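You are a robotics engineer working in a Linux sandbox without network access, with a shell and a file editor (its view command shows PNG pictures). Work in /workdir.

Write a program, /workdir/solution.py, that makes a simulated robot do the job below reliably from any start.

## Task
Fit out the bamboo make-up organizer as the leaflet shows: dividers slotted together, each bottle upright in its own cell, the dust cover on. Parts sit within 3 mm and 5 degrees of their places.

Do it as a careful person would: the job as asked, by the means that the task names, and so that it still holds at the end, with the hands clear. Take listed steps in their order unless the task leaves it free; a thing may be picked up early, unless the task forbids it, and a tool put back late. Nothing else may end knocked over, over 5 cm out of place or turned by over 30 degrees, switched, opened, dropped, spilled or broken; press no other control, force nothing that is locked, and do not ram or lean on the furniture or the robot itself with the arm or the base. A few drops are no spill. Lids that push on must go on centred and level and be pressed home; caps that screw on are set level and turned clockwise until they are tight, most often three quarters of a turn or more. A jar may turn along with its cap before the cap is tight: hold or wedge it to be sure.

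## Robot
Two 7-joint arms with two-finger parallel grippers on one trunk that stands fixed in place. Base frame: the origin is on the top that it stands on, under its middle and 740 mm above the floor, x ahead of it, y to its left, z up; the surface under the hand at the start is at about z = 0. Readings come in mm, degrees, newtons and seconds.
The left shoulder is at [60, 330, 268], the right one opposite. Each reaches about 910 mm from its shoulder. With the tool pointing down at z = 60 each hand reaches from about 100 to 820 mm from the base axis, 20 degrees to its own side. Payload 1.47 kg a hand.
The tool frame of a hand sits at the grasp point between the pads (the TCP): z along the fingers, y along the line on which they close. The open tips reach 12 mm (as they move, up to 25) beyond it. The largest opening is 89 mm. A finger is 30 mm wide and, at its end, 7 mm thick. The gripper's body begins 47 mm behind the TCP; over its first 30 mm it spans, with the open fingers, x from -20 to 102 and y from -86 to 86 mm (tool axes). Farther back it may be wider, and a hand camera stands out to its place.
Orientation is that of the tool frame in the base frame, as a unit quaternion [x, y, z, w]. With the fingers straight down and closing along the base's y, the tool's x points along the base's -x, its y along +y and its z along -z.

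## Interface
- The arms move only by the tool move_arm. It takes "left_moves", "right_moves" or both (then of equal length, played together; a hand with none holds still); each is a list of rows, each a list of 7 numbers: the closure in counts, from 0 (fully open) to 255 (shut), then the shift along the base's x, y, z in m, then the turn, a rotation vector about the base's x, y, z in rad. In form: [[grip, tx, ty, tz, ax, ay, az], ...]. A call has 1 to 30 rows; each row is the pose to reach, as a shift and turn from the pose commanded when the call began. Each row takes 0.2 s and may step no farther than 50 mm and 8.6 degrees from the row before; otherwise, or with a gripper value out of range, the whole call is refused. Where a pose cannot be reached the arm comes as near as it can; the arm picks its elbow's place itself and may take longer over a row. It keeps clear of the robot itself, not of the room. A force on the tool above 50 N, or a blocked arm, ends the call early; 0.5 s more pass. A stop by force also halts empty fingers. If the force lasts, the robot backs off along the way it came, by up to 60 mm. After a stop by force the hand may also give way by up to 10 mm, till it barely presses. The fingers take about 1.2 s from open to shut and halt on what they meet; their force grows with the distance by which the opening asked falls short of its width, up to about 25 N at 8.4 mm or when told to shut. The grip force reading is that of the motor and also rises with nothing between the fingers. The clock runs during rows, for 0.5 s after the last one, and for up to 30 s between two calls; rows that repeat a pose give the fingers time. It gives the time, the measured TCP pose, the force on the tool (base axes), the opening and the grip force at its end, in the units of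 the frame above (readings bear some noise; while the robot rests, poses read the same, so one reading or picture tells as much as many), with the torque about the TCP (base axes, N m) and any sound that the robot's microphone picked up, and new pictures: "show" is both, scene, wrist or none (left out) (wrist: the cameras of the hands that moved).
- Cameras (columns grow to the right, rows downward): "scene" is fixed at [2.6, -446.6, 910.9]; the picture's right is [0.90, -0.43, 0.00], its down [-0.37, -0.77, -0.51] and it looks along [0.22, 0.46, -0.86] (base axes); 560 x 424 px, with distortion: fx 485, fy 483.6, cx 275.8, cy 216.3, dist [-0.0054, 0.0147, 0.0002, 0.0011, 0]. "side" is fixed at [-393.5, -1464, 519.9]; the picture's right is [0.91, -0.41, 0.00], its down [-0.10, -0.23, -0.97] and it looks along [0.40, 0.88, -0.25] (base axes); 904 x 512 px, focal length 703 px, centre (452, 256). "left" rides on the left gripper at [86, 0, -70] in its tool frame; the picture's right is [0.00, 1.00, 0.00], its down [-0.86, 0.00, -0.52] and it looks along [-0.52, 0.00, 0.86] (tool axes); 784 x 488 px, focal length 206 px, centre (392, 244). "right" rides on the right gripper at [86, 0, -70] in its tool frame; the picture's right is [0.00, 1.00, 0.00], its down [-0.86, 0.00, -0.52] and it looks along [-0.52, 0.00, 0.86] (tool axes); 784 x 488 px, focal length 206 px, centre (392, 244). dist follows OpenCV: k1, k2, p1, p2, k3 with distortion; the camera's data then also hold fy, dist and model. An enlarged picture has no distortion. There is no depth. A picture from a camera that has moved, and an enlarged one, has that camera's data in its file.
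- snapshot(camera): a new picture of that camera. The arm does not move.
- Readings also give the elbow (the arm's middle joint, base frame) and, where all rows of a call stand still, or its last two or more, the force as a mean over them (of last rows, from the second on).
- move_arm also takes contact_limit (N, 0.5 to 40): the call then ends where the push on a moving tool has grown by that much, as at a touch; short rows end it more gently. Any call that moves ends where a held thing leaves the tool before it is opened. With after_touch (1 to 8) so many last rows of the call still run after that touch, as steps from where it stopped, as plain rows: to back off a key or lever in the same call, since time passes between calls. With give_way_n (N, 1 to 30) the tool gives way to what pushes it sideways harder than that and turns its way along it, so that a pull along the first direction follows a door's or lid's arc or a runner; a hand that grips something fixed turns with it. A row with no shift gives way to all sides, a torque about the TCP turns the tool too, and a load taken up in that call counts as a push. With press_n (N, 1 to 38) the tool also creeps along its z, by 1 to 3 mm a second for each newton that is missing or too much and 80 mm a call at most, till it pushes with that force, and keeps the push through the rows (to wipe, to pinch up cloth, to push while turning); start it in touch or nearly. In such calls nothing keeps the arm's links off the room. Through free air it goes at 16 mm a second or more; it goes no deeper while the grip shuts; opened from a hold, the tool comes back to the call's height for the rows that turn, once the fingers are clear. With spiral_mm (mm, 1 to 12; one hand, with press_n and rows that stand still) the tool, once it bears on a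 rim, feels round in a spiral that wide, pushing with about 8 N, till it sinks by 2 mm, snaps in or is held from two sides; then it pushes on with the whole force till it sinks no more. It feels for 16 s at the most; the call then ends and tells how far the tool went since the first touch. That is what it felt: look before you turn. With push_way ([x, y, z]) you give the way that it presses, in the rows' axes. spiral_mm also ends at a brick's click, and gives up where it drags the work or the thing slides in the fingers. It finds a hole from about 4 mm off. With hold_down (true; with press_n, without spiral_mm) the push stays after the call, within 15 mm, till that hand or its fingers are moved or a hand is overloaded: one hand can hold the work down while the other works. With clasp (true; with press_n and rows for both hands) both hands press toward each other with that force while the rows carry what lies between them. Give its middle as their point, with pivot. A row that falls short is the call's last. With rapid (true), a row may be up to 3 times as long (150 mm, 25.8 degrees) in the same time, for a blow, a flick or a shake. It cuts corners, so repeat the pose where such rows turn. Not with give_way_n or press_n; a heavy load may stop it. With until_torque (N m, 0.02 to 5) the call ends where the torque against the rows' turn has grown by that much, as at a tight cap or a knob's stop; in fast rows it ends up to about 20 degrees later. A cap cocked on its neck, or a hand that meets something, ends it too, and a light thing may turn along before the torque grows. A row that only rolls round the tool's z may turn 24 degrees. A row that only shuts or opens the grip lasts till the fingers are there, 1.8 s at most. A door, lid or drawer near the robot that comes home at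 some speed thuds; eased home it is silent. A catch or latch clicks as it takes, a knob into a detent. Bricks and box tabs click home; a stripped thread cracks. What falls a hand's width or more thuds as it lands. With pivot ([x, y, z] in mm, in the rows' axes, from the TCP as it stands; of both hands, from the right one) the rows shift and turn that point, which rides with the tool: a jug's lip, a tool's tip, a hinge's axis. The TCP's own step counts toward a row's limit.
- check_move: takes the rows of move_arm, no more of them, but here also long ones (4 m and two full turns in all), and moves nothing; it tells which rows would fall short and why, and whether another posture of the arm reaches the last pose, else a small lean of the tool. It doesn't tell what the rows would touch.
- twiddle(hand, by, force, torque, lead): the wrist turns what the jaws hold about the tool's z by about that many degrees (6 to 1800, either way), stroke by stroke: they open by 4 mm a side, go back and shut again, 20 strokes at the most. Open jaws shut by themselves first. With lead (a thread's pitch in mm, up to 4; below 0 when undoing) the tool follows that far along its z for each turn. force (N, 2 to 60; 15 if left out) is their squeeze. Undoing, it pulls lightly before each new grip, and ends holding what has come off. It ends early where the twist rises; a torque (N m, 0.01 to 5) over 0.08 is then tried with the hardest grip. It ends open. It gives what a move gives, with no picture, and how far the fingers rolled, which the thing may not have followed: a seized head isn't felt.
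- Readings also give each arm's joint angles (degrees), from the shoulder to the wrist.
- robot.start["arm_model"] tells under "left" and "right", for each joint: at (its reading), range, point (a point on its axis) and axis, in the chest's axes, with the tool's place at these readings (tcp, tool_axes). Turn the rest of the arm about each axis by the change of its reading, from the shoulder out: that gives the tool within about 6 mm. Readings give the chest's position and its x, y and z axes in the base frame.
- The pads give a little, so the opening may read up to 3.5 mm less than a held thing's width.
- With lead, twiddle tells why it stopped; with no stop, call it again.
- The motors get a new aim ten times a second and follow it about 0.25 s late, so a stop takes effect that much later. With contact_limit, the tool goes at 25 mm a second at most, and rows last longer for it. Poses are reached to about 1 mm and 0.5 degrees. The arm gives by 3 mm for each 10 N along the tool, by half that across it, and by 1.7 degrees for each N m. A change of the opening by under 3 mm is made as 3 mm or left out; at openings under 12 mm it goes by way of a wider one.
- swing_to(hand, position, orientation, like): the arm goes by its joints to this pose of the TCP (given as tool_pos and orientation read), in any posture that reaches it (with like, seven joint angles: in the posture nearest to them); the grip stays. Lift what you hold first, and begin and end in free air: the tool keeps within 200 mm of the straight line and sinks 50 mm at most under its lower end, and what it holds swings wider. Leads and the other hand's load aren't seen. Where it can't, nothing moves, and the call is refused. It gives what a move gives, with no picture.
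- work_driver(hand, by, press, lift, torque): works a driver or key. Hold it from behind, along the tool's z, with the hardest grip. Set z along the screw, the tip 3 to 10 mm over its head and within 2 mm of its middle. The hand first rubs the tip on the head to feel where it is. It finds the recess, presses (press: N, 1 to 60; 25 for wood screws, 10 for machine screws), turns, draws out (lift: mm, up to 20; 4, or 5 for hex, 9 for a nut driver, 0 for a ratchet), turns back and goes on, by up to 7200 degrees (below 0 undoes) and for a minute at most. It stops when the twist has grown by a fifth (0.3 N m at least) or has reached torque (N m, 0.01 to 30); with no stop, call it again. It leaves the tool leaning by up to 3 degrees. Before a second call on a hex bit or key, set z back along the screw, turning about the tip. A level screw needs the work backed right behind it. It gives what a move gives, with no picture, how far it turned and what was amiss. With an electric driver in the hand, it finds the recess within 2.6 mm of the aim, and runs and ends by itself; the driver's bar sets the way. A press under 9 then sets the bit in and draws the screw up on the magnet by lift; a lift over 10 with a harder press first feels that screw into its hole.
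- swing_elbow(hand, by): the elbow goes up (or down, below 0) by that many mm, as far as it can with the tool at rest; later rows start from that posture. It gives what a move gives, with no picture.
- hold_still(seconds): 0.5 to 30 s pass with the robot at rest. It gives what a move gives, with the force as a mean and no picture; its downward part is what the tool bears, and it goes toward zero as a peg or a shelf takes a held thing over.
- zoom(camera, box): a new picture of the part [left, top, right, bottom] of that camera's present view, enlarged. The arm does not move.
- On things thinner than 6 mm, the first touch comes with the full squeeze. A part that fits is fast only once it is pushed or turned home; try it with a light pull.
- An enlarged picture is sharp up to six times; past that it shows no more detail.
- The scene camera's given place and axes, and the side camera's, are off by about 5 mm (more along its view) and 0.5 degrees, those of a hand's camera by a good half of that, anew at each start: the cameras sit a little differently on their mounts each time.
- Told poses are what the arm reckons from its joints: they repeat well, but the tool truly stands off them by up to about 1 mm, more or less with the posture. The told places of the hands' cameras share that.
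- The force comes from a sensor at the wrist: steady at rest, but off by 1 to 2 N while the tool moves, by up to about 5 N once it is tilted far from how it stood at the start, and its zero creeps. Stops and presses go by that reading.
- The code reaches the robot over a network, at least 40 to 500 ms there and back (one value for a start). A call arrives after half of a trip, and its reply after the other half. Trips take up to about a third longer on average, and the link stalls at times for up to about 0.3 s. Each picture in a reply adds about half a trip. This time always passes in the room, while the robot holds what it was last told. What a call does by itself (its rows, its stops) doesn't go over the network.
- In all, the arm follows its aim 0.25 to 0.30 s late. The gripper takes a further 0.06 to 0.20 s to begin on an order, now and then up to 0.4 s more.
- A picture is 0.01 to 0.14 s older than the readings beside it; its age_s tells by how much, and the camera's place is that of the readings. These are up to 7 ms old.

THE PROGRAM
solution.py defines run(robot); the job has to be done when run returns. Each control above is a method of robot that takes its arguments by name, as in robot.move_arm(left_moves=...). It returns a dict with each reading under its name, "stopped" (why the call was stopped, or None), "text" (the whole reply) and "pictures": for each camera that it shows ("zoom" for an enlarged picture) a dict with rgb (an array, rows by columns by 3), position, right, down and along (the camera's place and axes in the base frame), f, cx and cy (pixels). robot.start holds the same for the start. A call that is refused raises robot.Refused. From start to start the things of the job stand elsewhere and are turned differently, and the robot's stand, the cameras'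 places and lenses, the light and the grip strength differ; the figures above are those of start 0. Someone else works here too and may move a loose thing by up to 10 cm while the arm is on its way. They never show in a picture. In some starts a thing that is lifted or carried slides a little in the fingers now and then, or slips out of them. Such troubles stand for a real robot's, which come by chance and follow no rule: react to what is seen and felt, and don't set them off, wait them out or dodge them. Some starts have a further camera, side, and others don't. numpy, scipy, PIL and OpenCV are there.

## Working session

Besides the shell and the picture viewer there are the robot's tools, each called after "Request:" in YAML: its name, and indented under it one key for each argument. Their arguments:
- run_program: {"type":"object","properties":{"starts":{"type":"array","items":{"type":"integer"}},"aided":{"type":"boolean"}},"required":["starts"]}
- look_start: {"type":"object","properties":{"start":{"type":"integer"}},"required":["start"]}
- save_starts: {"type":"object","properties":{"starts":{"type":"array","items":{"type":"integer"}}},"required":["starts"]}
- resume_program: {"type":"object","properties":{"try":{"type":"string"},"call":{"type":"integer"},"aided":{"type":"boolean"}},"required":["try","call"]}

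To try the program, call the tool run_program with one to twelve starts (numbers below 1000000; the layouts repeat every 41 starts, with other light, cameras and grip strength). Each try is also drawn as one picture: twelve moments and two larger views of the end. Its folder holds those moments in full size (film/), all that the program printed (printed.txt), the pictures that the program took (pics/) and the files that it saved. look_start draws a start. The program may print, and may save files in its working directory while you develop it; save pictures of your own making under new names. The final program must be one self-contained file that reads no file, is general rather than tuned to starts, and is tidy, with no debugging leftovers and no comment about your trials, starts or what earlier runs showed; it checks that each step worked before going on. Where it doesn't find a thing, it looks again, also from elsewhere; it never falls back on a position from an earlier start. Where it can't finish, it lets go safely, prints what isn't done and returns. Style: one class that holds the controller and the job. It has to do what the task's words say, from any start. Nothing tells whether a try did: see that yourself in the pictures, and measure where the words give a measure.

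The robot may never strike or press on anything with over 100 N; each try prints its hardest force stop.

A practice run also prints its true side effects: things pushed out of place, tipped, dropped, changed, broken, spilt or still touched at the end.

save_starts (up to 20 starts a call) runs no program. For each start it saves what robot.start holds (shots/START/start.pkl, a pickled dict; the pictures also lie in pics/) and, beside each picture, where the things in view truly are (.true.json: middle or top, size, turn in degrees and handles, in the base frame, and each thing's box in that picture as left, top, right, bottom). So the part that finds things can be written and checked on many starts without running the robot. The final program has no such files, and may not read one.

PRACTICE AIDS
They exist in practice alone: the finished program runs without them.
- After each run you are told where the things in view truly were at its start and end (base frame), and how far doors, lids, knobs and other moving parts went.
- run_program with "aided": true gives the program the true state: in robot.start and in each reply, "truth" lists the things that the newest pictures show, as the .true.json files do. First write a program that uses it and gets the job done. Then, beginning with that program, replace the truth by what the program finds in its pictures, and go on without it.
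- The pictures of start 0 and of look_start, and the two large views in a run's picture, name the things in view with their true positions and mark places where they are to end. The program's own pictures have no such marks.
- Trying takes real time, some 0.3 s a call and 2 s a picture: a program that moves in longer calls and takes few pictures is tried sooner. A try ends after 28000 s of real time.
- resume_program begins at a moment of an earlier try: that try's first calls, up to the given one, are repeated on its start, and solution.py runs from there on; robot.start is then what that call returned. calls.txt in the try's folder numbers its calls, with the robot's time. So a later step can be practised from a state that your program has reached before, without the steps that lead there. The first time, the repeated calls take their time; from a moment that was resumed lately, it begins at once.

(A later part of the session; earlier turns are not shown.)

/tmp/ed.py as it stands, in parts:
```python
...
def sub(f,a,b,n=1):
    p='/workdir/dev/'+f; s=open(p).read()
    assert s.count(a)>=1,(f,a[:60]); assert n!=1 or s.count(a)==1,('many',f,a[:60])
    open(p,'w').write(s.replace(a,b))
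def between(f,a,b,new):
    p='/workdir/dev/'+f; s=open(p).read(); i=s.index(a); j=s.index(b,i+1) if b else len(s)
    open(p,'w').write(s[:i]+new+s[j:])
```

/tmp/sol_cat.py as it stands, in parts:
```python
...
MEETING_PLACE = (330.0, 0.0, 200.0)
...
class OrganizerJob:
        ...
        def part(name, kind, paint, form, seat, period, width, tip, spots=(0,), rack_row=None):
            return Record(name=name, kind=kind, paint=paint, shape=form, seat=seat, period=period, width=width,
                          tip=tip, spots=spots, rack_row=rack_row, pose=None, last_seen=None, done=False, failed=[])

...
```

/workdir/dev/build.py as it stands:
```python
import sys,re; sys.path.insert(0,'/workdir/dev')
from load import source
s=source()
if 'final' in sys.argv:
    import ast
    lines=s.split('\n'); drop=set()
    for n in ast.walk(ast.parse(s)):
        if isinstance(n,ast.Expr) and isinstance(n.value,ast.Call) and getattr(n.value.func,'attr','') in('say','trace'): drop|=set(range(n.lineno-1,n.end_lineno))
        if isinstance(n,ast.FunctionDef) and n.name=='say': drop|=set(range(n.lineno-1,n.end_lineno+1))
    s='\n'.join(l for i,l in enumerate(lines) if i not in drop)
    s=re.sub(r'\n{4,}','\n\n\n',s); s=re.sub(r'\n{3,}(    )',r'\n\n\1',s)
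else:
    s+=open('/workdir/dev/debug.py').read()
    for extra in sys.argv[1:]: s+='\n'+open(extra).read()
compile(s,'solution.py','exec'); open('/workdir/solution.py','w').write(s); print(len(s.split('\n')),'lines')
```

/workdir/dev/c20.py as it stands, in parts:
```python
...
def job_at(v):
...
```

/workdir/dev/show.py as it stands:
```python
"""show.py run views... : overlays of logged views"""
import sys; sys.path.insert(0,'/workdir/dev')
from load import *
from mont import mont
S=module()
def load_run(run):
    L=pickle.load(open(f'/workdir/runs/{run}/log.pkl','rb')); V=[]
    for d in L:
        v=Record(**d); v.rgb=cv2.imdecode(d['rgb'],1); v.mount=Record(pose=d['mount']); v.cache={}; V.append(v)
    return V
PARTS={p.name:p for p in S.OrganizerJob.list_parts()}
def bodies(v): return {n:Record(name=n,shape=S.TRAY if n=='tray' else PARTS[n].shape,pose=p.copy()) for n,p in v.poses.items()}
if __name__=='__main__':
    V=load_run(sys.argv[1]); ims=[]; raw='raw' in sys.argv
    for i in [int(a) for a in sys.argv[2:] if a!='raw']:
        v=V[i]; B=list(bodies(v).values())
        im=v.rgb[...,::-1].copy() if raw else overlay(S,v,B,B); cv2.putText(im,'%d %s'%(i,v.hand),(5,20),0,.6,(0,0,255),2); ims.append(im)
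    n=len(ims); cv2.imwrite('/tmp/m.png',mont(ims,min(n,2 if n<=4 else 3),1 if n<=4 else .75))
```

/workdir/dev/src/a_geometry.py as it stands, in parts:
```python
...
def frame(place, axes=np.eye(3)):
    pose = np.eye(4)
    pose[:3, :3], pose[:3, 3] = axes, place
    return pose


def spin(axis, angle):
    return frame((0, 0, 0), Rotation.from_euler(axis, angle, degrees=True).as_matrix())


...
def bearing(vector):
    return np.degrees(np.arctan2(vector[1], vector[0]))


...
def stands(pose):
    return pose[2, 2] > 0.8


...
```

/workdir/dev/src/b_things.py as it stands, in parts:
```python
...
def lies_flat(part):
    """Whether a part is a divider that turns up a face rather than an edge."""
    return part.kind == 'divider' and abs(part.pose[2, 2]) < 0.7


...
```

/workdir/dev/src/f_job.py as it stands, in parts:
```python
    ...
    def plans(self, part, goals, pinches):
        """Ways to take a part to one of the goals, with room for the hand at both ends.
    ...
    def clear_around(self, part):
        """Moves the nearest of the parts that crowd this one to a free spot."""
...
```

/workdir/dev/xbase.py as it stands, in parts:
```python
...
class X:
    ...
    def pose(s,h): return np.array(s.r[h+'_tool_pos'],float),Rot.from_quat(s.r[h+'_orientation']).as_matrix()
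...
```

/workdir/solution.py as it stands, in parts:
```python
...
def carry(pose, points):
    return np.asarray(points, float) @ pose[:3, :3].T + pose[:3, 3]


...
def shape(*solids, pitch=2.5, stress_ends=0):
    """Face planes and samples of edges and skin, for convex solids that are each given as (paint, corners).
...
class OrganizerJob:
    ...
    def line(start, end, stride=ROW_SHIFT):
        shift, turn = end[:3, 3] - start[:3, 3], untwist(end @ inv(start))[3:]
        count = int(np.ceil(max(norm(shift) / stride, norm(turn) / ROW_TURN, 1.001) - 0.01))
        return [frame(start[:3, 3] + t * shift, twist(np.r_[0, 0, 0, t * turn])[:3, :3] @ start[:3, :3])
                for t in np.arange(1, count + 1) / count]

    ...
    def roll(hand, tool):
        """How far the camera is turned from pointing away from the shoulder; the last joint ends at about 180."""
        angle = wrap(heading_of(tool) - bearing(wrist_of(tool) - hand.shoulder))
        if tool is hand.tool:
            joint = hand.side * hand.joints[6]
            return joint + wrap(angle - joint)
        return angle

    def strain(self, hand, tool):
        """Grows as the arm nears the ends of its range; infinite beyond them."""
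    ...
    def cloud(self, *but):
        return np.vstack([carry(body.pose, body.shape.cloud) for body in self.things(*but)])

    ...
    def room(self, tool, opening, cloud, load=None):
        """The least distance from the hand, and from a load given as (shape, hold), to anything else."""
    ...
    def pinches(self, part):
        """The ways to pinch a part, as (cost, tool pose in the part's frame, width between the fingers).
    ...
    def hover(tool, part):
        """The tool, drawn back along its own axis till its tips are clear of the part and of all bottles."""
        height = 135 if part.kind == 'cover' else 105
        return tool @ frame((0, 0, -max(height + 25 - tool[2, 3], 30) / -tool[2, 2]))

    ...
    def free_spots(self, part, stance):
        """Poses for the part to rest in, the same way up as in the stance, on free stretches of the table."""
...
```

Request:
run_program:
  starts: [319,320,321,322]

```text
start 319: the program ran to its end; ended at 1039 s after 786 calls; force stops 0; side effects: none; picture: runs/049_start319/film.png
truly, at the start (base frame, mm): bamboo organizer middle [349.0, 105.0, 19.0], turned -75.0 degrees; long brown divider middle [181.0, 327.0, 23.0], turned -70.0 degrees; short cream divider middle [256.0, 355.0, 23.0], turned -70.0 degrees; long brown divider middle [218.0, 341.0, 23.0], turned -70.0 degrees; short cream divider middle [293.0, 369.0, 23.0], turned -70.0 degrees; brown foundation bottle middle [356.0, -316.0, 37.0], turned 124.0 degrees; beige foundation bottle middle [202.0, 98.0, 37.0], turned 94.0 degrees; cream foundation bottle middle [402.0, -106.0, 37.0], turned -19.0 degrees; purple nail lacquer bottle middle [430.0, -283.0, 35.0], turned -124.0 degrees; red nail lacquer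 bottle middle [132.0, -81.0, 35.0], turned 124.0 degrees; pink nail lacquer bottle middle [243.0, -253.0, 35.0], turned -177.0 degrees; green serum bottle middle [367.0, -41.0, 39.0], turned -164.0 degrees; orange serum bottle middle [293.0, -72.0, 39.0], turned 83.0 degrees; blue serum bottle middle [222.0, -96.0, 39.0], turned -41.0 degrees; clear dust cover middle [477.0, 342.0, 55.0], turned -8.0 degrees; divider holder middle [237.0, 348.0, 9.0], turned -70.0 degrees
truly, at the end (base frame, mm): bamboo organizer middle [350.0, 105.0, 19.0], turned -75.0 degrees; long brown divider middle [354.0, 91.0, 23.0], turned 14.0 degrees; short cream divider middle [376.0, 112.0, 23.0], turned -76.0 degrees; long brown divider middle [342.0, 135.0, 23.0], turned 14.0 degrees; short cream divider middle [324.0, 99.0, 23.0], turned -76.0 degrees; brown foundation bottle middle [389.0, 167.0, 45.0], turned 105.0 degrees; beige foundation bottle middle [338.0, 152.0, 45.0], turned 104.0 degrees; cream foundation bottle middle [286.0, 140.0, 45.0], turned 104.0 degrees; purple nail lacquer bottle middle [398.0, 127.0, 43.0], turned -75.0 degrees; red nail lacquer bottle middle [347.0, 113.0, 43.0], turned 105.0 degrees; pink nail lacquer bottle middle [294.0, 100.0, 43.0], turned -76.0 degrees; green serum bottle middle [411.0, 80.0, 47.0], turned -154.0 degrees; orange serum bottle middle [360.0, 65.0, 47.0], turned 96.0 degrees; blue serum bottle middle [308.0, 52.0, 47.0], turned -21.0 degrees; clear dust cover middle [350.0, 106.0, 63.0], turned -76.0 degrees

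start 320: the program ran to its end; ended at 925 s after 763 calls; force stops 0; side effects: none; picture: runs/049_start320/film.png
truly, at the start (base frame, mm): bamboo organizer middle [366.0, -85.0, 19.0], turned -85.0 degrees; long brown divider middle [170.0, 120.0, 23.0], turned -66.0 degrees; short cream divider middle [244.0, 152.0, 23.0], turned -66.0 degrees; long brown divider middle [207.0, 136.0, 23.0], turned -66.0 degrees; short cream divider middle [280.0, 169.0, 23.0], turned -66.0 degrees; brown foundation bottle middle [457.0, -303.0, 37.0], turned 120.0 degrees; beige foundation bottle middle [268.0, -330.0, 37.0], turned 69.0 degrees; cream foundation bottle middle [328.0, -332.0, 37.0], turned 33.0 degrees; purple nail lacquer bottle middle [397.0, -512.0, 35.0], turned -143.0 degrees; red nail lacquer bottle middle [202.0, -79.0, 35.0], turned 82.0 degrees; pink nail lacquer bottle middle [204.0, -234.0, 35.0], turned -40.0 degrees; green serum bottle middle [509.0, -171.0, 39.0], turned -98.0 degrees; orange serum bottle middle [398.0, -257.0, 39.0], turned 92.0 degrees; blue serum bottle middle [126.0, -467.0, 39.0], turned -111.0 degrees; clear dust cover middle [478.0, 136.0, 55.0], turned 5.0 degrees; organizer leaflet middle [684.0, -176.0, 133.0], turned -88.0 degrees
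truly, at the end (base frame, mm): bamboo organizer middle [366.0, -85.0, 19.0], turned -85.0 degrees; long brown divider middle [367.0, -99.0, 23.0], turned 5.0 degrees; short cream divider middle [392.0, -82.0, 23.0], turned -85.0 degrees; long brown divider middle [363.0, -54.0, 23.0], turned 5.0 degrees; short cream divider middle [339.0, -87.0, 23.0], turned -85.0 degrees; brown foundation bottle middle [415.0, -31.0, 45.0], turned 96.0 degrees; beige foundation bottle middle [362.0, -35.0, 45.0], turned 95.0 degrees; cream foundation bottle middle [309.0, -40.0, 45.0], turned 95.0 degrees; purple nail lacquer bottle middle [419.0, -71.0, 43.0], turned -85.0 degrees; red nail lacquer bottle middle [365.0, -77.0, 43.0], turned 96.0 degrees; pink nail lacquer bottle middle [313.0, -82.0, 43.0], turned -85.0 degrees; green serum bottle middle [422.0, -121.0, 47.0], turned -78.0 degrees; orange serum bottle middle [370.0, -125.0, 47.0], turned 100.0 degrees; blue serum bottle middle [317.0, -130.0, 47.0], turned -15.0 degrees; clear dust cover middle [366.0, -84.0, 63.0], turned -85.0 degrees

start 321: the program ran to its end; ended at 1057 s after 787 calls; force stops 0; side effects: none; picture: runs/049_start321/film.png
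truly, at the start (base frame, mm): bamboo organizer middle [278.0, -28.0, 19.0], turned -90.0 degrees; long brown divider middle [231.0, 200.0, 23.0], turned -94.0 degrees; short cream divider middle [311.0, 195.0, 23.0], turned -94.0 degrees; long brown divider middle [271.0, 197.0, 23.0], turned -94.0 degrees; short cream divider middle [351.0, 192.0, 23.0], turned -94.0 degrees; brown foundation bottle middle [371.0, -243.0, 37.0], turned -48.0 degrees; beige foundation bottle middle [68.0, -221.0, 37.0], turned -48.0 degrees; cream foundation bottle middle [435.0, -29.0, 37.0], turned -56.0 degrees; purple nail lacquer bottle middle [57.0, -81.0, 35.0], turned 65.0 degrees; red nail lacquer bottle middle [463.0, 50.0, 35.0], turned 137.0 degrees; pink nail lacquer bottle middle [243.0, -416.0, 35.0], turned 143.0 degrees; green serum bottle middle [297.0, -219.0, 39.0], turned 111.0 degrees; orange serum bottle middle [145.0, -74.0, 39.0], turned 105.0 degrees; blue serum bottle middle [438.0, -244.0, 39.0], turned -19.0 degrees; clear dust cover middle [431.0, 410.0, 55.0], turned -85.0 degrees; organizer leaflet middle [613.0, -6.0, 133.0], turned -90.0 degrees
truly, at the end (base frame, mm): bamboo organizer middle [278.0, -29.0, 19.0], turned -90.0 degrees; long brown divider middle [278.0, -43.0, 23.0], turned 0.0 degrees; short cream divider middle [305.0, -29.0, 23.0], turned -90.0 degrees; long brown divider middle [278.0, 2.0, 23.0], turned 0.0 degrees; short cream divider middle [252.0, -29.0, 23.0], turned -90.0 degrees; brown foundation bottle middle [332.0, 21.0, 45.0], turned -90.0 degrees; beige foundation bottle middle [279.0, 20.0, 45.0], turned -90.0 degrees; cream foundation bottle middle [226.0, 21.0, 45.0], turned -89.0 degrees; purple nail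 lacquer bottle middle [331.0, -20.0, 43.0], turned 90.0 degrees; red nail lacquer bottle middle [277.0, -19.0, 43.0], turned 89.0 degrees; pink nail lacquer bottle middle [226.0, -21.0, 43.0], turned -90.0 degrees; green serum bottle middle [330.0, -70.0, 47.0], turned 111.0 degrees; orange serum bottle middle [278.0, -70.0, 47.0], turned 65.0 degrees; blue serum bottle middle [225.0, -70.0, 47.0], turned 25.0 degrees; clear dust cover middle [279.0, -29.0, 63.0], turned -90.0 degrees

start 322: the program ran to its end; ended at 1000 s after 770 calls; force stops 0; side effects: none; picture: runs/049_start322/film.png
truly, at the start (base frame, mm): bamboo organizer middle [361.0, -21.0, 19.0], turned -62.0 degrees; long brown divider middle [214.0, 247.0, 23.0], turned -101.0 degrees; short cream divider middle [292.0, 232.0, 23.0], turned -101.0 degrees; long brown divider middle [253.0, 240.0, 23.0], turned -101.0 degrees; short cream divider middle [332.0, 224.0, 23.0], turned -101.0 degrees; brown foundation bottle middle [181.0, -152.0, 37.0], turned 158.0 degrees; beige foundation bottle middle [428.0, -278.0, 37.0], turned -48.0 degrees; cream foundation bottle middle [50.0, -91.0, 37.0], turned -139.0 degrees; purple nail lacquer bottle middle [271.0, -325.0, 35.0], turned 51.0 degrees; red nail lacquer bottle middle [192.0, -54.0, 35.0], turned -178.0 degrees; pink nail lacquer bottle middle [253.0, -431.0, 35.0], turned -4.0 degrees; green serum bottle middle [376.0, -218.0, 39.0], turned -101.0 degrees; orange serum bottle middle [180.0, 61.0, 39.0], turned 119.0 degrees; blue serum bottle middle [349.0, -330.0, 39.0], turned 101.0 degrees; clear dust cover middle [563.0, 251.0, 55.0], turned -74.0 degrees; organizer leaflet middle [642.0, -96.0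, 133.0], turned -89.0 degrees
truly, at the end (base frame, mm): bamboo organizer middle [361.0, -21.0, 19.0], turned -62.0 degrees; long brown divider middle [368.0, -34.0, 23.0], turned -152.0 degrees; short cream divider middle [384.0, -9.0, 23.0], turned -62.0 degrees; long brown divider middle [347.0, 6.0, 23.0], turned -152.0 degrees; short cream divider middle [337.0, -34.0, 23.0], turned -62.0 degrees; brown foundation bottle middle [386.0, 47.0, 45.0], turned 119.0 degrees; beige foundation bottle middle [338.0, 22.0, 45.0], turned -62.0 degrees; cream foundation bottle middle [292.0, -3.0, 45.0], turned 118.0 degrees; purple nail lacquer bottle middle [404.0, 11.0, 43.0], turned 117.0 degrees; red nail lacquer bottle middle [357.0, -13.0, 43.0], turned 118.0 degrees; pink nail lacquer bottle middle [311.0, -39.0, 43.0], turned 118.0 degrees; green serum bottle middle [427.0, -34.0, 47.0], turned -69.0 degrees; orange serum bottle middle [380.0, -57.0, 47.0], turned 96.0 degrees; blue serum bottle middle [332.0, -82.0, 47.0], turned 128.0 degrees; clear dust cover middle [361.0, -20.0, 63.0], turned -62.0 degrees
```

```bash
cd /workdir && cp solution.py dev/final_049.py && rm -rf dev/src_049 && cp -r dev/src dev/src_049 && python3 dev/check.py <<EOF
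truly, at the end (base frame, mm): bamboo organizer middle [350.0, 105.0, 19.0], turned -75.0 degrees; long brown divider middle [354.0, 91.0, 23.0], turned 14.0 degrees; short cream divider middle [376.0, 112.0, 23.0], turned -76.0 degrees; long brown divider middle [342.0, 135.0, 23.0], turned 14.0 degrees; short cream divider middle [324.0, 99.0, 23.0], turned -76.0 degrees; brown foundation bottle middle [389.0, 167.0, 45.0], turned 105.0 degrees; beige foundation bottle middle [338.0, 152.0, 45.0], turned 104.0 degrees; cream foundation bottle middle [286.0, 140.0, 45.0], turned 104.0 degrees; purple nail lacquer bottle middle [398.0, 127.0, 43.0], turned -75.0 degrees; red nail lacquer bottle middle [347.0, 113.0, 43.0], turned 105.0 degrees; pink nail lacquer bottle middle [294.0, 100.0, 43.0], turned -76.0 degrees; green serum bottle middle [411.0, 80.0, 47.0], turned -154.0 degrees; orange serum bottle middle [360.0, 65.0, 47.0], turned 96.0 degrees; blue serum bottle middle [308.0, 52.0, 47.0], turned -21.0 degrees; clear dust cover middle [350.0, 106.0, 63.0], turned -76.0 degrees
truly, at the end (base frame, mm): bamboo organizer middle [366.0, -85.0, 19.0], turned -85.0 degrees; long brown divider middle [367.0, -99.0, 23.0], turned 5.0 degrees; short cream divider middle [392.0, -82.0, 23.0], turned -85.0 degrees; long brown divider middle [363.0, -54.0, 23.0], turned 5.0 degrees; short cream divider middle [339.0, -87.0, 23.0], turned -85.0 degrees; brown foundation bottle middle [415.0, -31.0, 45.0], turned 96.0 degrees; beige foundation bottle middle [362.0, -35.0, 45.0], turned 95.0 degrees; cream foundation bottle middle [309.0, -40.0, 45.0], turned 95.0 degrees; purple nail lacquer bottle middle [419.0, -71.0, 43.0], turned -85.0 degrees; red nail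 lacquer bottle middle [365.0, -77.0, 43.0], turned 96.0 degrees; pink nail lacquer bottle middle [313.0, -82.0, 43.0], turned -85.0 degrees; green serum bottle middle [422.0, -121.0, 47.0], turned -78.0 degrees; orange serum bottle middle [370.0, -125.0, 47.0], turned 100.0 degrees; blue serum bottle middle [317.0, -130.0, 47.0], turned -15.0 degrees; clear dust cover middle [366.0, -84.0, 63.0], turned -85.0 degrees
truly, at the end (base frame, mm): bamboo organizer middle [278.0, -29.0, 19.0], turned -90.0 degrees; long brown divider middle [278.0, -43.0, 23.0], turned 0.0 degrees; short cream divider middle [305.0, -29.0, 23.0], turned -90.0 degrees; long brown divider middle [278.0, 2.0, 23.0], turned 0.0 degrees; short cream divider middle [252.0, -29.0, 23.0], turned -90.0 degrees; brown foundation bottle middle [332.0, 21.0, 45.0], turned -90.0 degrees; beige foundation bottle middle [279.0, 20.0, 45.0], turned -90.0 degrees; cream foundation bottle middle [226.0, 21.0, 45.0], turned -89.0 degrees; purple nail lacquer bottle middle [331.0, -20.0, 43.0], turned 90.0 degrees; red nail lacquer bottle middle [277.0, -19.0, 43.0], turned 89.0 degrees; pink nail lacquer bottle middle [226.0, -21.0, 43.0], turned -90.0 degrees; green serum bottle middle [330.0, -70.0, 47.0], turned 111.0 degrees; orange serum bottle middle [278.0, -70.0, 47.0], turned 65.0 degrees; blue serum bottle middle [225.0, -70.0, 47.0], turned 25.0 degrees; clear dust cover middle [279.0, -29.0, 63.0], turned -90.0 degrees
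truly, at the end (base frame, mm): bamboo organizer middle [361.0, -21.0, 19.0], turned -62.0 degrees; long brown divider middle [368.0, -34.0, 23.0], turned -152.0 degrees; short cream divider middle [384.0, -9.0, 23.0], turned -62.0 degrees; long brown divider middle [347.0, 6.0, 23.0], turned -152.0 degrees; short cream divider middle [337.0, -34.0, 23.0], turned -62.0 degrees; brown foundation bottle middle [386.0, 47.0, 45.0], turned 119.0 degrees; beige foundation bottle middle [338.0, 22.0, 45.0], turned -62.0 degrees; cream foundation bottle middle [292.0, -3.0, 45.0], turned 118.0 degrees; purple nail lacquer bottle middle [404.0, 11.0, 43.0], turned 117.0 degrees; red nail lacquer bottle middle [357.0, -13.0, 43.0], turned 118.0 degrees; pink nail lacquer bottle middle [311.0, -39.0, 43.0], turned 118.0 degrees; green serum bottle middle [427.0, -34.0, 47.0], turned -69.0 degrees; orange serum bottle middle [380.0, -57.0, 47.0], turned 96.0 degrees; blue serum bottle middle [332.0, -82.0, 47.0], turned 128.0 degrees; clear dust cover middle [361.0, -20.0, 63.0], turned -62.0 degrees
EOF
for r in runs/049_*; do echo $r $(grep -c hold_still $r/calls.txt) "$(cat $r/printed.txt)"; done
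cat > dev/c39.py <<'EOF'
from c20 import *
import itertools
V=load_run('048_start144'); J=job_at(V[138])
for h in J.hands: h.parked=False; h.tool=None
p=[p for p in J.parts if p.name=='pink lacquer'][0]; cloud=J.cloud(p)
print(S.carry(p.pose,p.shape.middle),p.pose[:3,2], J.tray.pose[:3,3])
for c,pinch,w in J.pinches(p):
    t=p.pose@pinch; way=[t]+J.line(t,J.hover(t,p),25)
    st=[float(round(J.strain(h,t),1)) for h in J.hands]
    up=-pinch[2,2]
    if up>.4: print(round(c,1),'room',round(min(J.room(x,w+16,cloud) for x in way),1),st,'roll',[round(J.roll(h,t)) for h in J.hands],'up',round(up,2),w)
print([g[:2,3] for g in J.free_spots(p,np.eye(4))[::8]])
EOF
cd dev && python3 c39.py | head -50
```

```text
    pink nail lacquer bottle 2.9 -1.0
truly, at th 14 parts, worst 2.9 mm 1 deg
truly, at th 14 parts, worst 1.7 mm 1 deg
truly, at th 14 parts, worst 2.2 mm 1 deg
truly, at th 14 parts, worst 1.7 mm 1 deg
runs/049_start319 0 
runs/049_start320 0 
runs/049_start321 0 
runs/049_start322 1 
[480.05 161.01  19.5 ] [ 0.87  0.49 -0.  ] [293.49 130.25  -0.  ]
9.1 room -132.4 [7.2, inf] roll [-150, 163] up 0.85 16
9.0 room -153.4 [inf, inf] roll [-147, 165] up 0.85 16
9.1 room -183.9 [inf, inf] roll [-144, 168] up 0.85 16
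9.1 room -132.4 [3.7, inf] roll [30, -17] up 0.85 16
9.0 room -153.4 [inf, inf] roll [33, -15] up 0.85 16
9.1 room -183.9 [inf, inf] roll [36, -12] up 0.85 16
1.8 room 0.0 [0.5, inf] roll [41, -17] up 0.5 31.0
1.6 room 0.6 [0.2, inf] roll [43, -18] up 0.42 31.0
2.0 room 0.0 [0.8, inf] roll [40, -17] up 0.57 31.0
2.8 room -134.0 [6.1, inf] roll [-145, 165] up 0.87 31.0
2.6 room -94.8 [5.5, inf] roll [-144, 165] up 0.82 31.0
3.0 room -182.2 [6.8, inf] roll [-145, 165] up 0.91 31.0
[array([460., -20.]), array([480.,  80.]), array([ 460., -120.]), array([480., 180.]), array([380., 300.])]
```

```bash
cd /workdir/dev && cat > /tmp/e.py <<'EOF'
from ed import *
between('src/f_job.py', '    def interim_plan(self, part):', '    def clear_around(self, part):', '''    def way_up(self, part):
        """The goals and pinches for bringing a part upright: on a free spot, or by a hand-over if it lies flat."""
        if not lies_flat(part):
            return self.free_spots(part, np.eye(4)), self.pinches(part)
        goals = [frame(MEETING_PLACE) @ spin('x', lean) @ spin('z', yaw) for lean in (45, -45) for yaw in (0, 180)]
        return goals, [way for way in self.pinches(part) if abs(way[1][1, 2]) > 0.96]

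    def interim_plan(self, part):
        """A way to bring a part upright, or else to lay it where there is room for that.

        A divider that is upside down is let go at a slant, so that it comes to lie flat.
        """
        def roomy(goal):
            laid = Record(**{**vars(part), 'pose': goal})
            return any(self.plans(laid, *self.way_up(laid)))

        plan = self.plan(part, *self.way_up(part))
        if plan or stands(part.pose):
            return plan
        goals = self.free_spots(part, spin('x', 150) if part.kind == 'divider' and part.pose[2, 2] < -0.9 else part.pose)
        return self.plan(part, list(filter(roomy, goals))) or self.plan(part, goals)

''')
EOF
cat ed.py; PYTHONPATH=. python3 /tmp/e.py; grep -n "def interim_plan" -A22 src/f_job.py; grep -n "def lies_flat" -A4 src/*.py; grep -n "Record" src/a_geometry.py | head -3; cat debug.py
```

```text
import re
def sub(f,a,b,n=1):
    p='/workdir/dev/'+f; s=open(p).read()
    assert s.count(a)>=1,(f,a[:60]); assert n!=1 or s.count(a)==1,('many',f,a[:60])
    open(p,'w').write(s.replace(a,b))
def between(f,a,b,new):
    p='/workdir/dev/'+f; s=open(p).read(); i=s.index(a); j=s.index(b,i+1) if b else len(s)
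    open(p,'w').write(s[:i]+new+s[j:])
328:    def interim_plan(self, part):
329-        """A way to bring a part upright, or else to lay it where there is room for that.
330-
331-        A divider that is upside down is let go at a slant, so that it comes to lie flat.
332-        """
333-        def roomy(goal):
334-            laid = Record(**{**vars(part), 'pose': goal})
335-            return any(self.plans(laid, *self.way_up(laid)))
336-
337-        plan = self.plan(part, *self.way_up(part))
338-        if plan or stands(part.pose):
339-            return plan
340-        goals = self.free_spots(part, spin('x', 150) if part.kind == 'divider' and part.pose[2, 2] < -0.9 else part.pose)
341-        return self.plan(part, list(filter(roomy, goals))) or self.plan(part, goals)
342-
343-    def clear_around(self, part):
344-        """Moves the nearest of the parts that crowd this one to a free spot."""
345-        near = KDTree(carry(part.pose, part.shape.cloud)[:, :2])
346-        gaps = [(near.query(carry(other.pose, other.shape.cloud)[:, :2])[0].min(), other)
347-                for other in self.parts if other is not part and not other.done and other.pose is not None]
348-        for gap, other in sorted(gaps, key=first_of):
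349-            plan = gap < 70 and self.interim_plan(other)
350-            if plan:
src/b_things.py:35:def lies_flat(part):
src/b_things.py-36-    """Whether a part is a divider that turns up a face rather than an edge."""
src/b_things.py-37-    return part.kind == 'divider' and abs(part.pose[2, 2]) < 0.7
src/b_things.py-38-
src/b_things.py-39-
9:from types import SimpleNamespace as Record
146:    return Record(planes=planes, edges=np.vstack(edges), skin=np.vstack(skin), paints=np.array(paints),


# ================================================================ development hooks
import pickle, re, time, traceback
np.set_printoptions(precision=2, suppress=True, linewidth=200)
LOG = open('log.txt', 'w')


def true_pose(t, part):
    return level(*t['centre'][:2], t['yaw'], t['foot_top_z'][0])


def true_for(truth, part):
    word = {'divider': part.name.split()[0], 'cover': 'cover'}.get(part.kind, part.paint)
    kind = {'divider': 'divider', 'cover': 'cover'}.get(part.kind, part.kind)
    ts = [t for t in truth or () if word in t['name'] and kind in t['name']]
    at = part.pose[:3, 3] if part.pose is not None else np.zeros(3)
    return min(ts, key=lambda t: norm(np.array(t['centre']) - at), default=None)


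class Dev(OrganizerJob):
    def __init__(self, robot):
        self.log, self.truth, self.t0, self.events = [], None, time.process_time(), []
        super().__init__(robot)

    def say(self, *words):
        line = ' '.join(['[%4.0f|c%d|v%d]' % (self.reading['time_s'], sum(self.robot.calls.values()), len(self.log) - 1),
                         *['%.2f' % w if isinstance(w, float) else str(w) for w in words]])
        print(line, file=LOG, flush=True)
        if str(words[0]).isupper():
            self.events.append(line[:90])

    def view_from(self, hand, picture):
        v = super().view_from(hand, picture)
        if hasattr(self, 'parts'):
            self.log.append(dict(rgb=cv2.imencode('.jpg', v.rgb, [cv2.IMWRITE_JPEG_QUALITY, 98, cv2.IMWRITE_JPEG_SAMPLING_FACTOR, cv2.IMWRITE_JPEG_SAMPLING_FACTOR_444])[1], told=v.told, mount=hand.mount.pose.copy(), focal=v.focal, centre=v.centre,
                                 tool=v.tool, opening=v.opening, hand=hand.name, load=hand.load and hand.load.name,
                                 time=self.reading['time_s'], truth=self.truth, poses={
                                     getattr(b, 'name', 'tray'): b.pose.copy() for b in [self.tray, *self.parts] if b.pose is not None},
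                                 racked=[p.name for p in self.racked()], table=self.table,
                                 leaflet=self.leaflet.pose, holder=self.holder.pose))
        return v

    def play(self, hand, poses, **options):
        load = hand.load
        ok = super().play(hand, poses, **options)
        if not ok:
            self.say('DROP' if load and not hand.load else 'SHORT', hand.name, self.reading['stopped'], untwist(inv(poses[-1]) @ hand.tool), hand.gap, hand.force)
        sound = [l for l in self.reading['text'].split('\n') if 'ound' in l or 'thud' in l or 'heard' in l]
        if sound:
            self.say('SOUND', sound)
        return ok

    def lose(self, part):
        self.say('LOSE', part.name, part.pose[:3, 3], true_for(self.truth, part))
        super().lose(part)

    def trace(self, hand, bottom, push):
        self.steps = getattr(self, 'steps', []) + ['%.1f:%.1f,%.1f,%.1f' % (hand.tool[2, 3] - bottom, *(push[:2] @ hand.tool[:2, :2]), push[2])] * int(norm(push) > 1.3)

    def ease_down(self, hand, bottom, rest):
        self.steps = []
        super().ease_down(hand, bottom, rest)
        left = hand.tool[2, 3] - bottom
        self.say('ease' if abs(left) < 2.5 else 'EASE', 'left %.1f' % left, ' '.join(self.steps))

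    def measure_load(self, hand, slid=12):
        ok, just_gripped = super().measure_load(hand, slid), not slid
        t = true_for(self.truth, hand.load)
        if just_gripped:
            self.hold0 = hand.hold
        if t and not stands(hand.load.pose):
            self.say('  true lying', t['centre'], carry(hand.load.pose, hand.load.shape.middle), 'tilt', t['tilt'], np.degrees(np.arccos(hand.load.pose[2, 2].clip(-1, 1))))
        if t and stands(hand.load.pose):
            off = (np.array(t['centre']) - carry(hand.load.pose, hand.load.shape.middle)) @ hand.tool[:3, :3]
            drift = (np.array(t['centre']) - carry(hand.tool @ self.hold0, hand.load.shape.middle)) @ hand.tool[:3, :3]
            if norm(drift) > 2.6 or t['tilt'] > 2:
                self.say('SLIDE', hand.load.name, drift, 'tilt', t['tilt'], 'yaw', wrap(t['yaw'] - yaw_of(hand.tool @ self.hold0), 180))
            self.say('  true load' if norm(off) < 3.5 else 'LOADOFF', off, 'yaw', wrap(t['yaw'] - yaw_of(hand.load.pose), 180), 'tilt', t['tilt'], 'gap', hand.gap)
        return ok

    def study(self, part, *more):
        ok = super().study(part, *more)
        t = true_for(self.truth, part)
        if t:
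            self.say('  true study', (np.array(t['centre']) - carry(part.pose, part.shape.middle)) @ spin('z', yaw_of(part.pose))[:3, :3], 'yaw', wrap(t['yaw'] - yaw_of(part.pose), part.period or 1), 'tilt', t['tilt'], np.degrees(np.arccos(part.pose[2, 2].clip(-1, 1))))
        return ok

    def take_stock(self):
        super().take_stock()
        self.say('stock', {getattr(b, 'name', 'tray'): (*b.pose[:2, 3].round().astype(int).tolist(), round(yaw_of(b.pose))) for b in [self.tray, *self.parts]})

    def watch(self, truth):
        old, self.truth = getattr(self, 'known', []), truth
        busy = [p for p in self.parts if p is getattr(self, 'current', None) and p.name in getattr(self, 'gripped', ())]
        for t in truth:
            same = [o for o in old if o['name'] == t['name']]
            d = min((norm(np.subtract(o['centre'], t['centre'])) for o in same), default=0)
            if d > 4 and not any(p.kind in t['name'] for p in busy) and len(same) == 1 + ('divider' in t['name'] and 'holder' not in t['name']):
                self.say('MOVED', t['name'][:14], t['centre'], 'by %.0f' % d, 'tilt', t['tilt'], 'yaw', t['yaw'], same[0]['yaw'])
        self.known = truth + [o for o in old if not any(t['name'] == o['name'] for t in truth)]

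    def pick(self, part, plan):
        self.current, self.hold0 = part, inv(plan.pinch)
        return super().pick(part, plan)

    def set_fingers(self, hand, opening):
        if opening == 0:
            self.gripped = [self.current.name]
        return super().set_fingers(hand, opening)

    def verdict(self):
        tray = [t for t in self.truth or () if t['name'] == 'bamboo organizer']
        if not tray:
            return ''
        T, bad, worst = level(*tray[0]['centre'][:2], tray[0]['yaw']), [], [0, 0]
        for part in self.parts:
            keep, part.pose = part.pose, T @ part.seat
            t = true_for(self.truth, part)
            if t is None:
                bad.append(part.name + '?')
                continue
            off = untwist(inv(part.pose) @ true_pose(t, part))
            d, a = norm(off[:3]), max(abs(wrap(off[5], part.period)) if part.period else 0, t['tilt'])
            worst = [max(worst[0], d), max(worst[1], a)]
            if d > 3 or a > 5:
                bad.append(part.name)
        return 'worst %.1f mm %.0f deg; bad: %s' % (*worst, bad if len(bad) < 4 else len(bad))


class Tap:
    def __init__(self, robot):
        self._r, self.job, self.calls, self.last = robot, None, {}, None

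    def __getattr__(self, name):
        f = getattr(self._r, name)
        if name in ('start', 'Refused'):
            return f

        def call(**kw):
            r = f(**kw)
            self.calls[name] = self.calls.get(name, 0) + 1
            if self.job is not None:
                if r.get('truth'):
                    self.job.watch(r['truth'])
                if name == 'check_move' and 'fall short' in r['text']:
                    text = re.sub(r'row [0-9, ]+ \(', '(', r['text']).replace('hand would fall short: ', '')[:105]
                    if text[:45] != self.last:
                        self.job.say('  check:', text.replace('\n', ' '))
                    self.last = text[:45]
            return r
        return call


def run(robot):
    tap = Tap(robot)
    job = tap.job = Dev(tap)
    try:
        job.run()
    except Exception:
        print(traceback.format_exc()[-600:])
    pickle.dump(job.log, open('log.pkl', 'wb'))
    job.say('end', job.verdict())
    print('\n'.join(job.events[:6]))
    print('END done', sum(p.done for p in job.parts), 'events', len(job.events), job.verdict(), 'cpu %.0f MB %d' % (time.process_time() - job.t0, __import__('resource').getrusage(0).ru_maxrss // 1024))
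```

```bash
cd /workdir/dev && cat > /tmp/e.py <<'EOF'
from ed import *
sub('src/f_job.py', '''        goals = self.free_spots(part, spin('x', 150) if part.kind == 'divider' and part.pose[2, 2] < -0.9 else part.pose)
''', '''        upside_down = part.kind == 'divider' and part.pose[2, 2] < -0.9
        goals = self.free_spots(part, spin('x', 150) if upside_down else part.pose)
''')
EOF
PYTHONPATH=. python3 /tmp/e.py; cat > c40.py <<'EOF'
from c20 import *
V=load_run('048_start144'); J=job_at(V[138])
for h in J.hands: h.parked=False; h.tool=None
p=[p for p in J.parts if p.name=='pink lacquer'][0]
t0=time.process_time()
for g in J.free_spots(p,p.pose):
    laid=Record(**{**vars(p),'pose':g}); pl=next(J.plans(laid,*J.way_up(laid)),None)
    print(g[:2,3].round(),round(S.bearing(g[:3,2])),pl and (pl.hand.name,round(pl.take.room,1),round(pl.put.room,1)),end='; ')
print(time.process_time()-t0)
EOF
python3 c40.py; cat mkresume.py; grep -n "" ../runs/048_start144/log.txt | grep "|v13[5-9]\]" | head
```

```text
[429. -57.] 29 ('right', np.float64(7.3), np.float64(3.4)); [450. -74.] 74 ('left', np.float64(6.8), np.float64(8.4)); [477. -71.] 119 ('left', np.float64(6.8), np.float64(8.4)); [494. -50.] 164 ('right', np.float64(7.1), np.float64(4.7)); [491. -23.] -151 ('left', np.float64(5.0), np.float64(3.4)); [470.  -6.] -106 ('right', np.float64(6.8), np.float64(8.4)); [443.  -9.] -61 ('right', np.float64(7.1), np.float64(4.7)); [426. -30.] -16 ('right', np.float64(7.3), np.float64(3.4)); [449.  43.] 29 ('left', np.float64(2.6), np.float64(3.4)); [470.  26.] 74 ('left', np.float64(7.3), np.float64(3.4)); [497.  29.] 119 ('right', np.float64(7.3), np.float64(3.4)); [514.  50.] 164 ('right', np.float64(2.7), np.float64(3.4)); [511.  77.] -151 ('right', np.float64(4.3), np.float64(7.7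)); [490.  94.] -106 ('right', np.float64(6.8), np.float64(8.4)); [463.  91.] -61 ('left', np.float64(7.3), np.float64(3.4)); [446.  70.] -16 None; [449. 143.] 29 None; [470. 126.] 74 None; [497. 129.] 119 None; [514. 150.] 164 None; [511. 177.] -151 ('left', np.float64(2.8), np.float64(3.4)); [490. 194.] -106 None; [463. 191.] -61 None; [446. 170.] -16 None; [ 449. -157.] 29 ('right', np.float64(7.3), np.float64(3.4)); [ 470. -174.] 74 ('right', np.float64(7.3), np.float64(3.4)); [ 497. -171.] 119 ('left', np.float64(6.8), np.float64(8.4)); [ 514. -150.] 164 ('right', np.float64(7.2), np.float64(4.0)); [ 511. -123.] -151 None; [ 490. -106.] -106 ('right', np.float64(6.8), np.float64(8.4)); [ 463. -109.] -61 ('right', np.float64(7.1), np.float64(4.7)); [ 446. -130.] -16 ('right', np.float64(7.3), np.float64(3.4)); [ 209. -337.] 29 ('right', np.float64(7.1), np.float64(4.7)); [ 230. -354.] 74 ('right', np.float64(2.9), np.float64(3.4)); [ 257. -351.] 119 ('left', np.float64(6.7), np.float64(9.5)); [ 274. -330.] 164 None; [ 271. -303.] -151 None; [ 250. -286.] -106 ('right', np.float64(6.8), np.float64(8.4)); [ 223. -289.] -61 ('right', np.float64(7.1), np.float64(4.7)); [ 206. -310.] -16 ('right', np.float64(7.1), np.float64(4.7)); 39.656270608
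"""mkresume.py run view ndone [last part index] : writes inj6.py, which resumes with the logged knowledge of that view"""
import sys; from c20 import *
run,i,nd=sys.argv[1],int(sys.argv[2]),int(sys.argv[3]); last=int(sys.argv[4]) if len(sys.argv)>4 else 3
V=load_run(run); v=V[i]
mounts={h:[u for u in V[19:]+V[:0] if u.hand==h] for h in('left','right')}
state=dict(poses={k:p.tolist() for k,p in v.poses.items()},racked=v.racked,table=v.table.tolist(),leaflet=v.leaflet.tolist(),holder=v.holder.tolist())
log=open(f'/workdir/runs/{run}/log.txt').read()
state['mounts']={m[1]:[float(x) for x in m[2].split()] for m in re.finditer(r'calibrate (\w+) .*?\[(.*?)\]',log)}
open('inj6.py','w').write(f'''STATE = {state!r}
class Inj6(Dev):
    def __init__(self, robot):
        r = robot._r
        start = dict(r.hold_still(seconds=0.5))
        start['pictures'] = {{h: r.snapshot(camera=h)['pictures'][h] for h in ('left', 'right')}}
        robot.start = start
        super().__init__(robot)

    def take_stock(self):
        self.table, self.leaflet.pose, self.holder.pose = (np.array(STATE[k]) for k in ('table', 'leaflet', 'holder'))
        self.tray.pose = np.array(STATE['poses']['tray'])
        for hand in self.hands:
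            hand.mount.pose = twist(np.array(STATE['mounts'][hand.name]))
            hand.opening = hand.gap
        for n, part in enumerate(self.parts):
            part.pose, part.done = np.array(STATE['poses'][part.name]), n < {nd}
            if part.name not in STATE['racked']:
                part.rack_row = None

    def install(self, part):
        if not part.done and [p is part for p in self.parts].index(True) <= {last}:
            super().install(part)
Dev = Inj6
''')
206:[1134|c729|v135] load 0.52 [ 0.12  0.28 -0.01 -0.01 -0.26  0.24]
207:[1134|c729|v135]   true lying [481.0, 160.0, 20.0] [480.97 159.46  20.52] tilt 90 88.60
208:[1137|c731|v135] LOSE pink lacquer [446.01 152.29  99.76] {'name': 'pink nail lacquer bottle', 'centre': [481.0, 161.0, 20.0], 'size': [31.0, 39.0, 70.0], 'yaw': -62.0, 'tilt': 90, 'foot_top_z': [0.0, 39.0]}
209:[1137|c731|v135] DROP left None [-0.69 -0.57  0.23 -0.    0.   -0.  ] 0.00 [ 0.4 -0.2 -0.1]
210:[1140|c734|v136] find pink lacquer 0.73 [449.51 143.93  19.5   52.9   90.19  90.19]
211:[1149|c740|v138] study 0.77 2
212:[1149|c740|v138]   true study [ 0.02 -1.12  0.5 ] yaw -0.31 tilt 90 90.00
213:[1164|c744|v138] plan pink lacquer left spot 0.00 tilt 0.00 rolls 51.58 51.63 room 7.40 6.00
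214:[1168|c747|v139] recheck pink lacquer 0.61 [-0.05  0.    0.  ]
```

```bash
cd /workdir/dev && python3 mkresume.py 048_start144 138 7 7 && cd .. && python3 dev/build.py dev/inj6.py && sed -n '738,743p' runs/048_start144/calls.txt | cut -c1-150; sed -n '196,232p' runs/048_start144/log.txt | cut -c1-170
```

```text
2021 lines
738 1146.3 s check_move
739 1148.6 s move_arm
740 1148.8 s zoom
741 1161.2 s swing_elbow
742 1164.0 s swing_elbow
743 1164.4 s check_move
[1065|c685|v129] grip 30.80 [ 66.  23. -37. 131.  25.  33.  23.]
[1065|c686|v130] load 0.53 [ 0.01  0.59  0.04 -0.02 -0.09  0.06]
[1065|c686|v130]   true lying [475.0, 112.0, 20.0] [473.9  111.95  19.63] tilt 90 88.68
[1089|c704|v130] ease left -0.9 -0.9:-0.9,-1.6,5.4
[1099|c712|v132] study 0.79 2
[1099|c712|v132]   true study [-0.07 -0.8  -0.47] yaw -0.75 tilt 90 88.80
[1114|c716|v132] plan pink lacquer left spot 0.12 tilt 0.00 rolls 35.73 35.73 room 7.62 6.22
[1118|c719|v133] recheck pink lacquer 0.62 [ 0.13 -0.01 -0.  ]
[1132|c727|v134] recheck pink lacquer 0.61 [-0.17  0.   -0.  ]
[1134|c728|v134] grip 30.80 [ 24.  16.  -0. 135.  -0.  29.  36.]
[1134|c729|v135] load 0.52 [ 0.12  0.28 -0.01 -0.01 -0.26  0.24]
[1134|c729|v135]   true lying [481.0, 160.0, 20.0] [480.97 159.46  20.52] tilt 90 88.60
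[1137|c731|v135] LOSE pink lacquer [446.01 152.29  99.76] {'name': 'pink nail lacquer bottle', 'centre': [481.0, 161.0, 20.0], 'size': [31.0, 39.0, 70.0], 'yaw': -62.0, '
[1137|c731|v135] DROP left None [-0.69 -0.57  0.23 -0.    0.   -0.  ] 0.00 [ 0.4 -0.2 -0.1]
[1140|c734|v136] find pink lacquer 0.73 [449.51 143.93  19.5   52.9   90.19  90.19]
[1149|c740|v138] study 0.77 2
[1149|c740|v138]   true study [ 0.02 -1.12  0.5 ] yaw -0.31 tilt 90 90.00
[1164|c744|v138] plan pink lacquer left spot 0.00 tilt 0.00 rolls 51.58 51.63 room 7.40 6.00
[1168|c747|v139] recheck pink lacquer 0.61 [-0.05  0.    0.  ]
[1179|c753|v140] recheck pink lacquer 0.62 [-0.46 -0.    0.  ]
[1181|c754|v140] grip 30.80 [ 25.  16.  -1. 134.   1.  30.  51.]
[1181|c755|v141] load 0.53 [-0.4   0.67  0.34  0.05  1.17  0.17]
[1181|c755|v141]   true lying [481.0, 160.0, 20.0] [480.16 159.92  19.43] tilt 90 88.85
[1208|c775|v141] ease left -0.1 -0.1:-0.2,-0.0,3.2
[1218|c783|v143] study 0.77 2
[1218|c783|v143]   true study [-0.61 -0.9   0.5 ] yaw 0.19 tilt 90 90.00
[1233|c787|v143] plan pink lacquer left spot 0.00 tilt -0.00 rolls 52.13 52.14 room 7.40 6.00
[1238|c790|v144] recheck pink lacquer 0.61 [-0.16  0.    0.  ]
[1247|c795|v145] recheck pink lacquer 0.64 [-0.23 -0.    0.  ]
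[1249|c796|v145] grip 30.80 [ 29.  16.  -5. 134.   3.  30.  50.]
[1249|c797|v146] load 0.53 [-0.1   0.7   0.27  0.05  0.95  0.03]
[1249|c797|v146]   true lying [481.0, 160.0, 20.0] [479.97 159.3   19.47] tilt 90 88.91
[1252|c799|v146] LOSE pink lacquer [449.78 142.3   95.91] {'name': 'pink nail lacquer bottle', 'centre': [481.0, 161.0, 20.0], 'size': [31.0, 39.0, 70.0], 'yaw': -65.0, '
[1252|c799|v146] DROP left None [ 0.33  0.42  4.09  0.    0.   -0.  ] 0.00 [ 0.4 -0.6 -0.1]
[1256|c802|v147] find pink lacquer 0.78 [448.07 145.78  19.5   54.91  88.01  88.01]
[1264|c808|v149] study 0.77 2
[1264|c808|v149]   true study [-0.29 -1.45  0.5 ] yaw -0.36 tilt 90 90.00
```

Request:
resume_program:
  try: "048_start144"
  call: 740
  aided: true

```text
start 144: the program ran to its end; ended at 1432 s after 161 calls; force stops 0; side effects: none; picture: runs/050_start144/film.png
truly, at the start (base frame, mm): bamboo organizer middle [294.0, 130.0, 19.0], turned -88.0 degrees; long brown divider middle [212.0, 334.0, 23.0], turned -59.0 degrees; short cream divider middle [280.0, 375.0, 23.0], turned -59.0 degrees; long brown divider middle [246.0, 355.0, 23.0], turned -59.0 degrees; short cream divider middle [315.0, 395.0, 23.0], turned -59.0 degrees; brown foundation bottle middle [50.0, -119.0, 37.0], turned -101.0 degrees; beige foundation bottle middle [352.0, -335.0, 37.0], turned 169.0 degrees; cream foundation bottle middle [449.0, -41.0, 37.0], turned -152.0 degrees; purple nail lacquer bottle middle [336.0, -72.0, 35.0], turned 151.0 degrees; red nail lacquer bottle middle [365.0, -204.0, 35.0], turned 82.0 degrees; pink nail lacquer bottle middle [440.0, 39.0, 35.0], turned 151.0 degrees; green serum bottle middle [225.0, -29.0, 39.0], turned 8.0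 degrees; blue serum bottle middle [276.0, -188.0, 39.0], turned 120.0 degrees; clear dust cover middle [509.0, 426.0, 55.0], turned -54.0 degrees; divider holder middle [263.0, 365.0, 9.0], turned -59.0 degrees; organizer leaflet middle [664.0, 10.0, 133.0], turned -86.0 degrees
truly, at the end (base frame, mm): bamboo organizer middle [294.0, 130.0, 19.0], turned -88.0 degrees; long brown divider middle [295.0, 115.0, 23.0], turned 2.0 degrees; short cream divider middle [321.0, 131.0, 23.0], turned -88.0 degrees; long brown divider middle [293.0, 160.0, 23.0], turned 2.0 degrees; short cream divider middle [268.0, 128.0, 23.0], turned -88.0 degrees; brown foundation bottle middle [346.0, 181.0, 45.0], turned -88.0 degrees; beige foundation bottle middle [293.0, 179.0, 45.0], turned 93.0 degrees; cream foundation bottle middle [240.0, 178.0, 45.0], turned 92.0 degrees; purple nail lacquer bottle middle [336.0, -72.0, 35.0], turned 151.0 degrees; red nail lacquer bottle middle [365.0, -204.0, 35.0], turned 82.0 degrees; pink nail lacquer bottle middle [242.0, 136.0, 43.0], turned -89.0 degrees; green serum bottle middle [225.0, -37.0, 39.0], turned 17.0 degrees; orange serum bottle middle [147.0, 96.0, 39.0], turned 57.0 degrees; blue serum bottle middle [276.0, -188.0, 39.0], turned 120.0 degrees; clear dust cover middle [509.0, 426.0, 55.0], turned -54.0 degrees
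[1263|c62|v7] LOSE pink lacquer [448.61  41.69  95.33] {'name': 'pink nail lacquer bottle'
[1263|c62|v7] DROP left None [ 2.13 -0.12  4.16 -0.    0.    0.  ] 0.00 [ 0.7 -0.5  0. ]
END done 8 events 2 worst 365.9 mm 59 deg; bad: 6 cpu 68 MB 157
```

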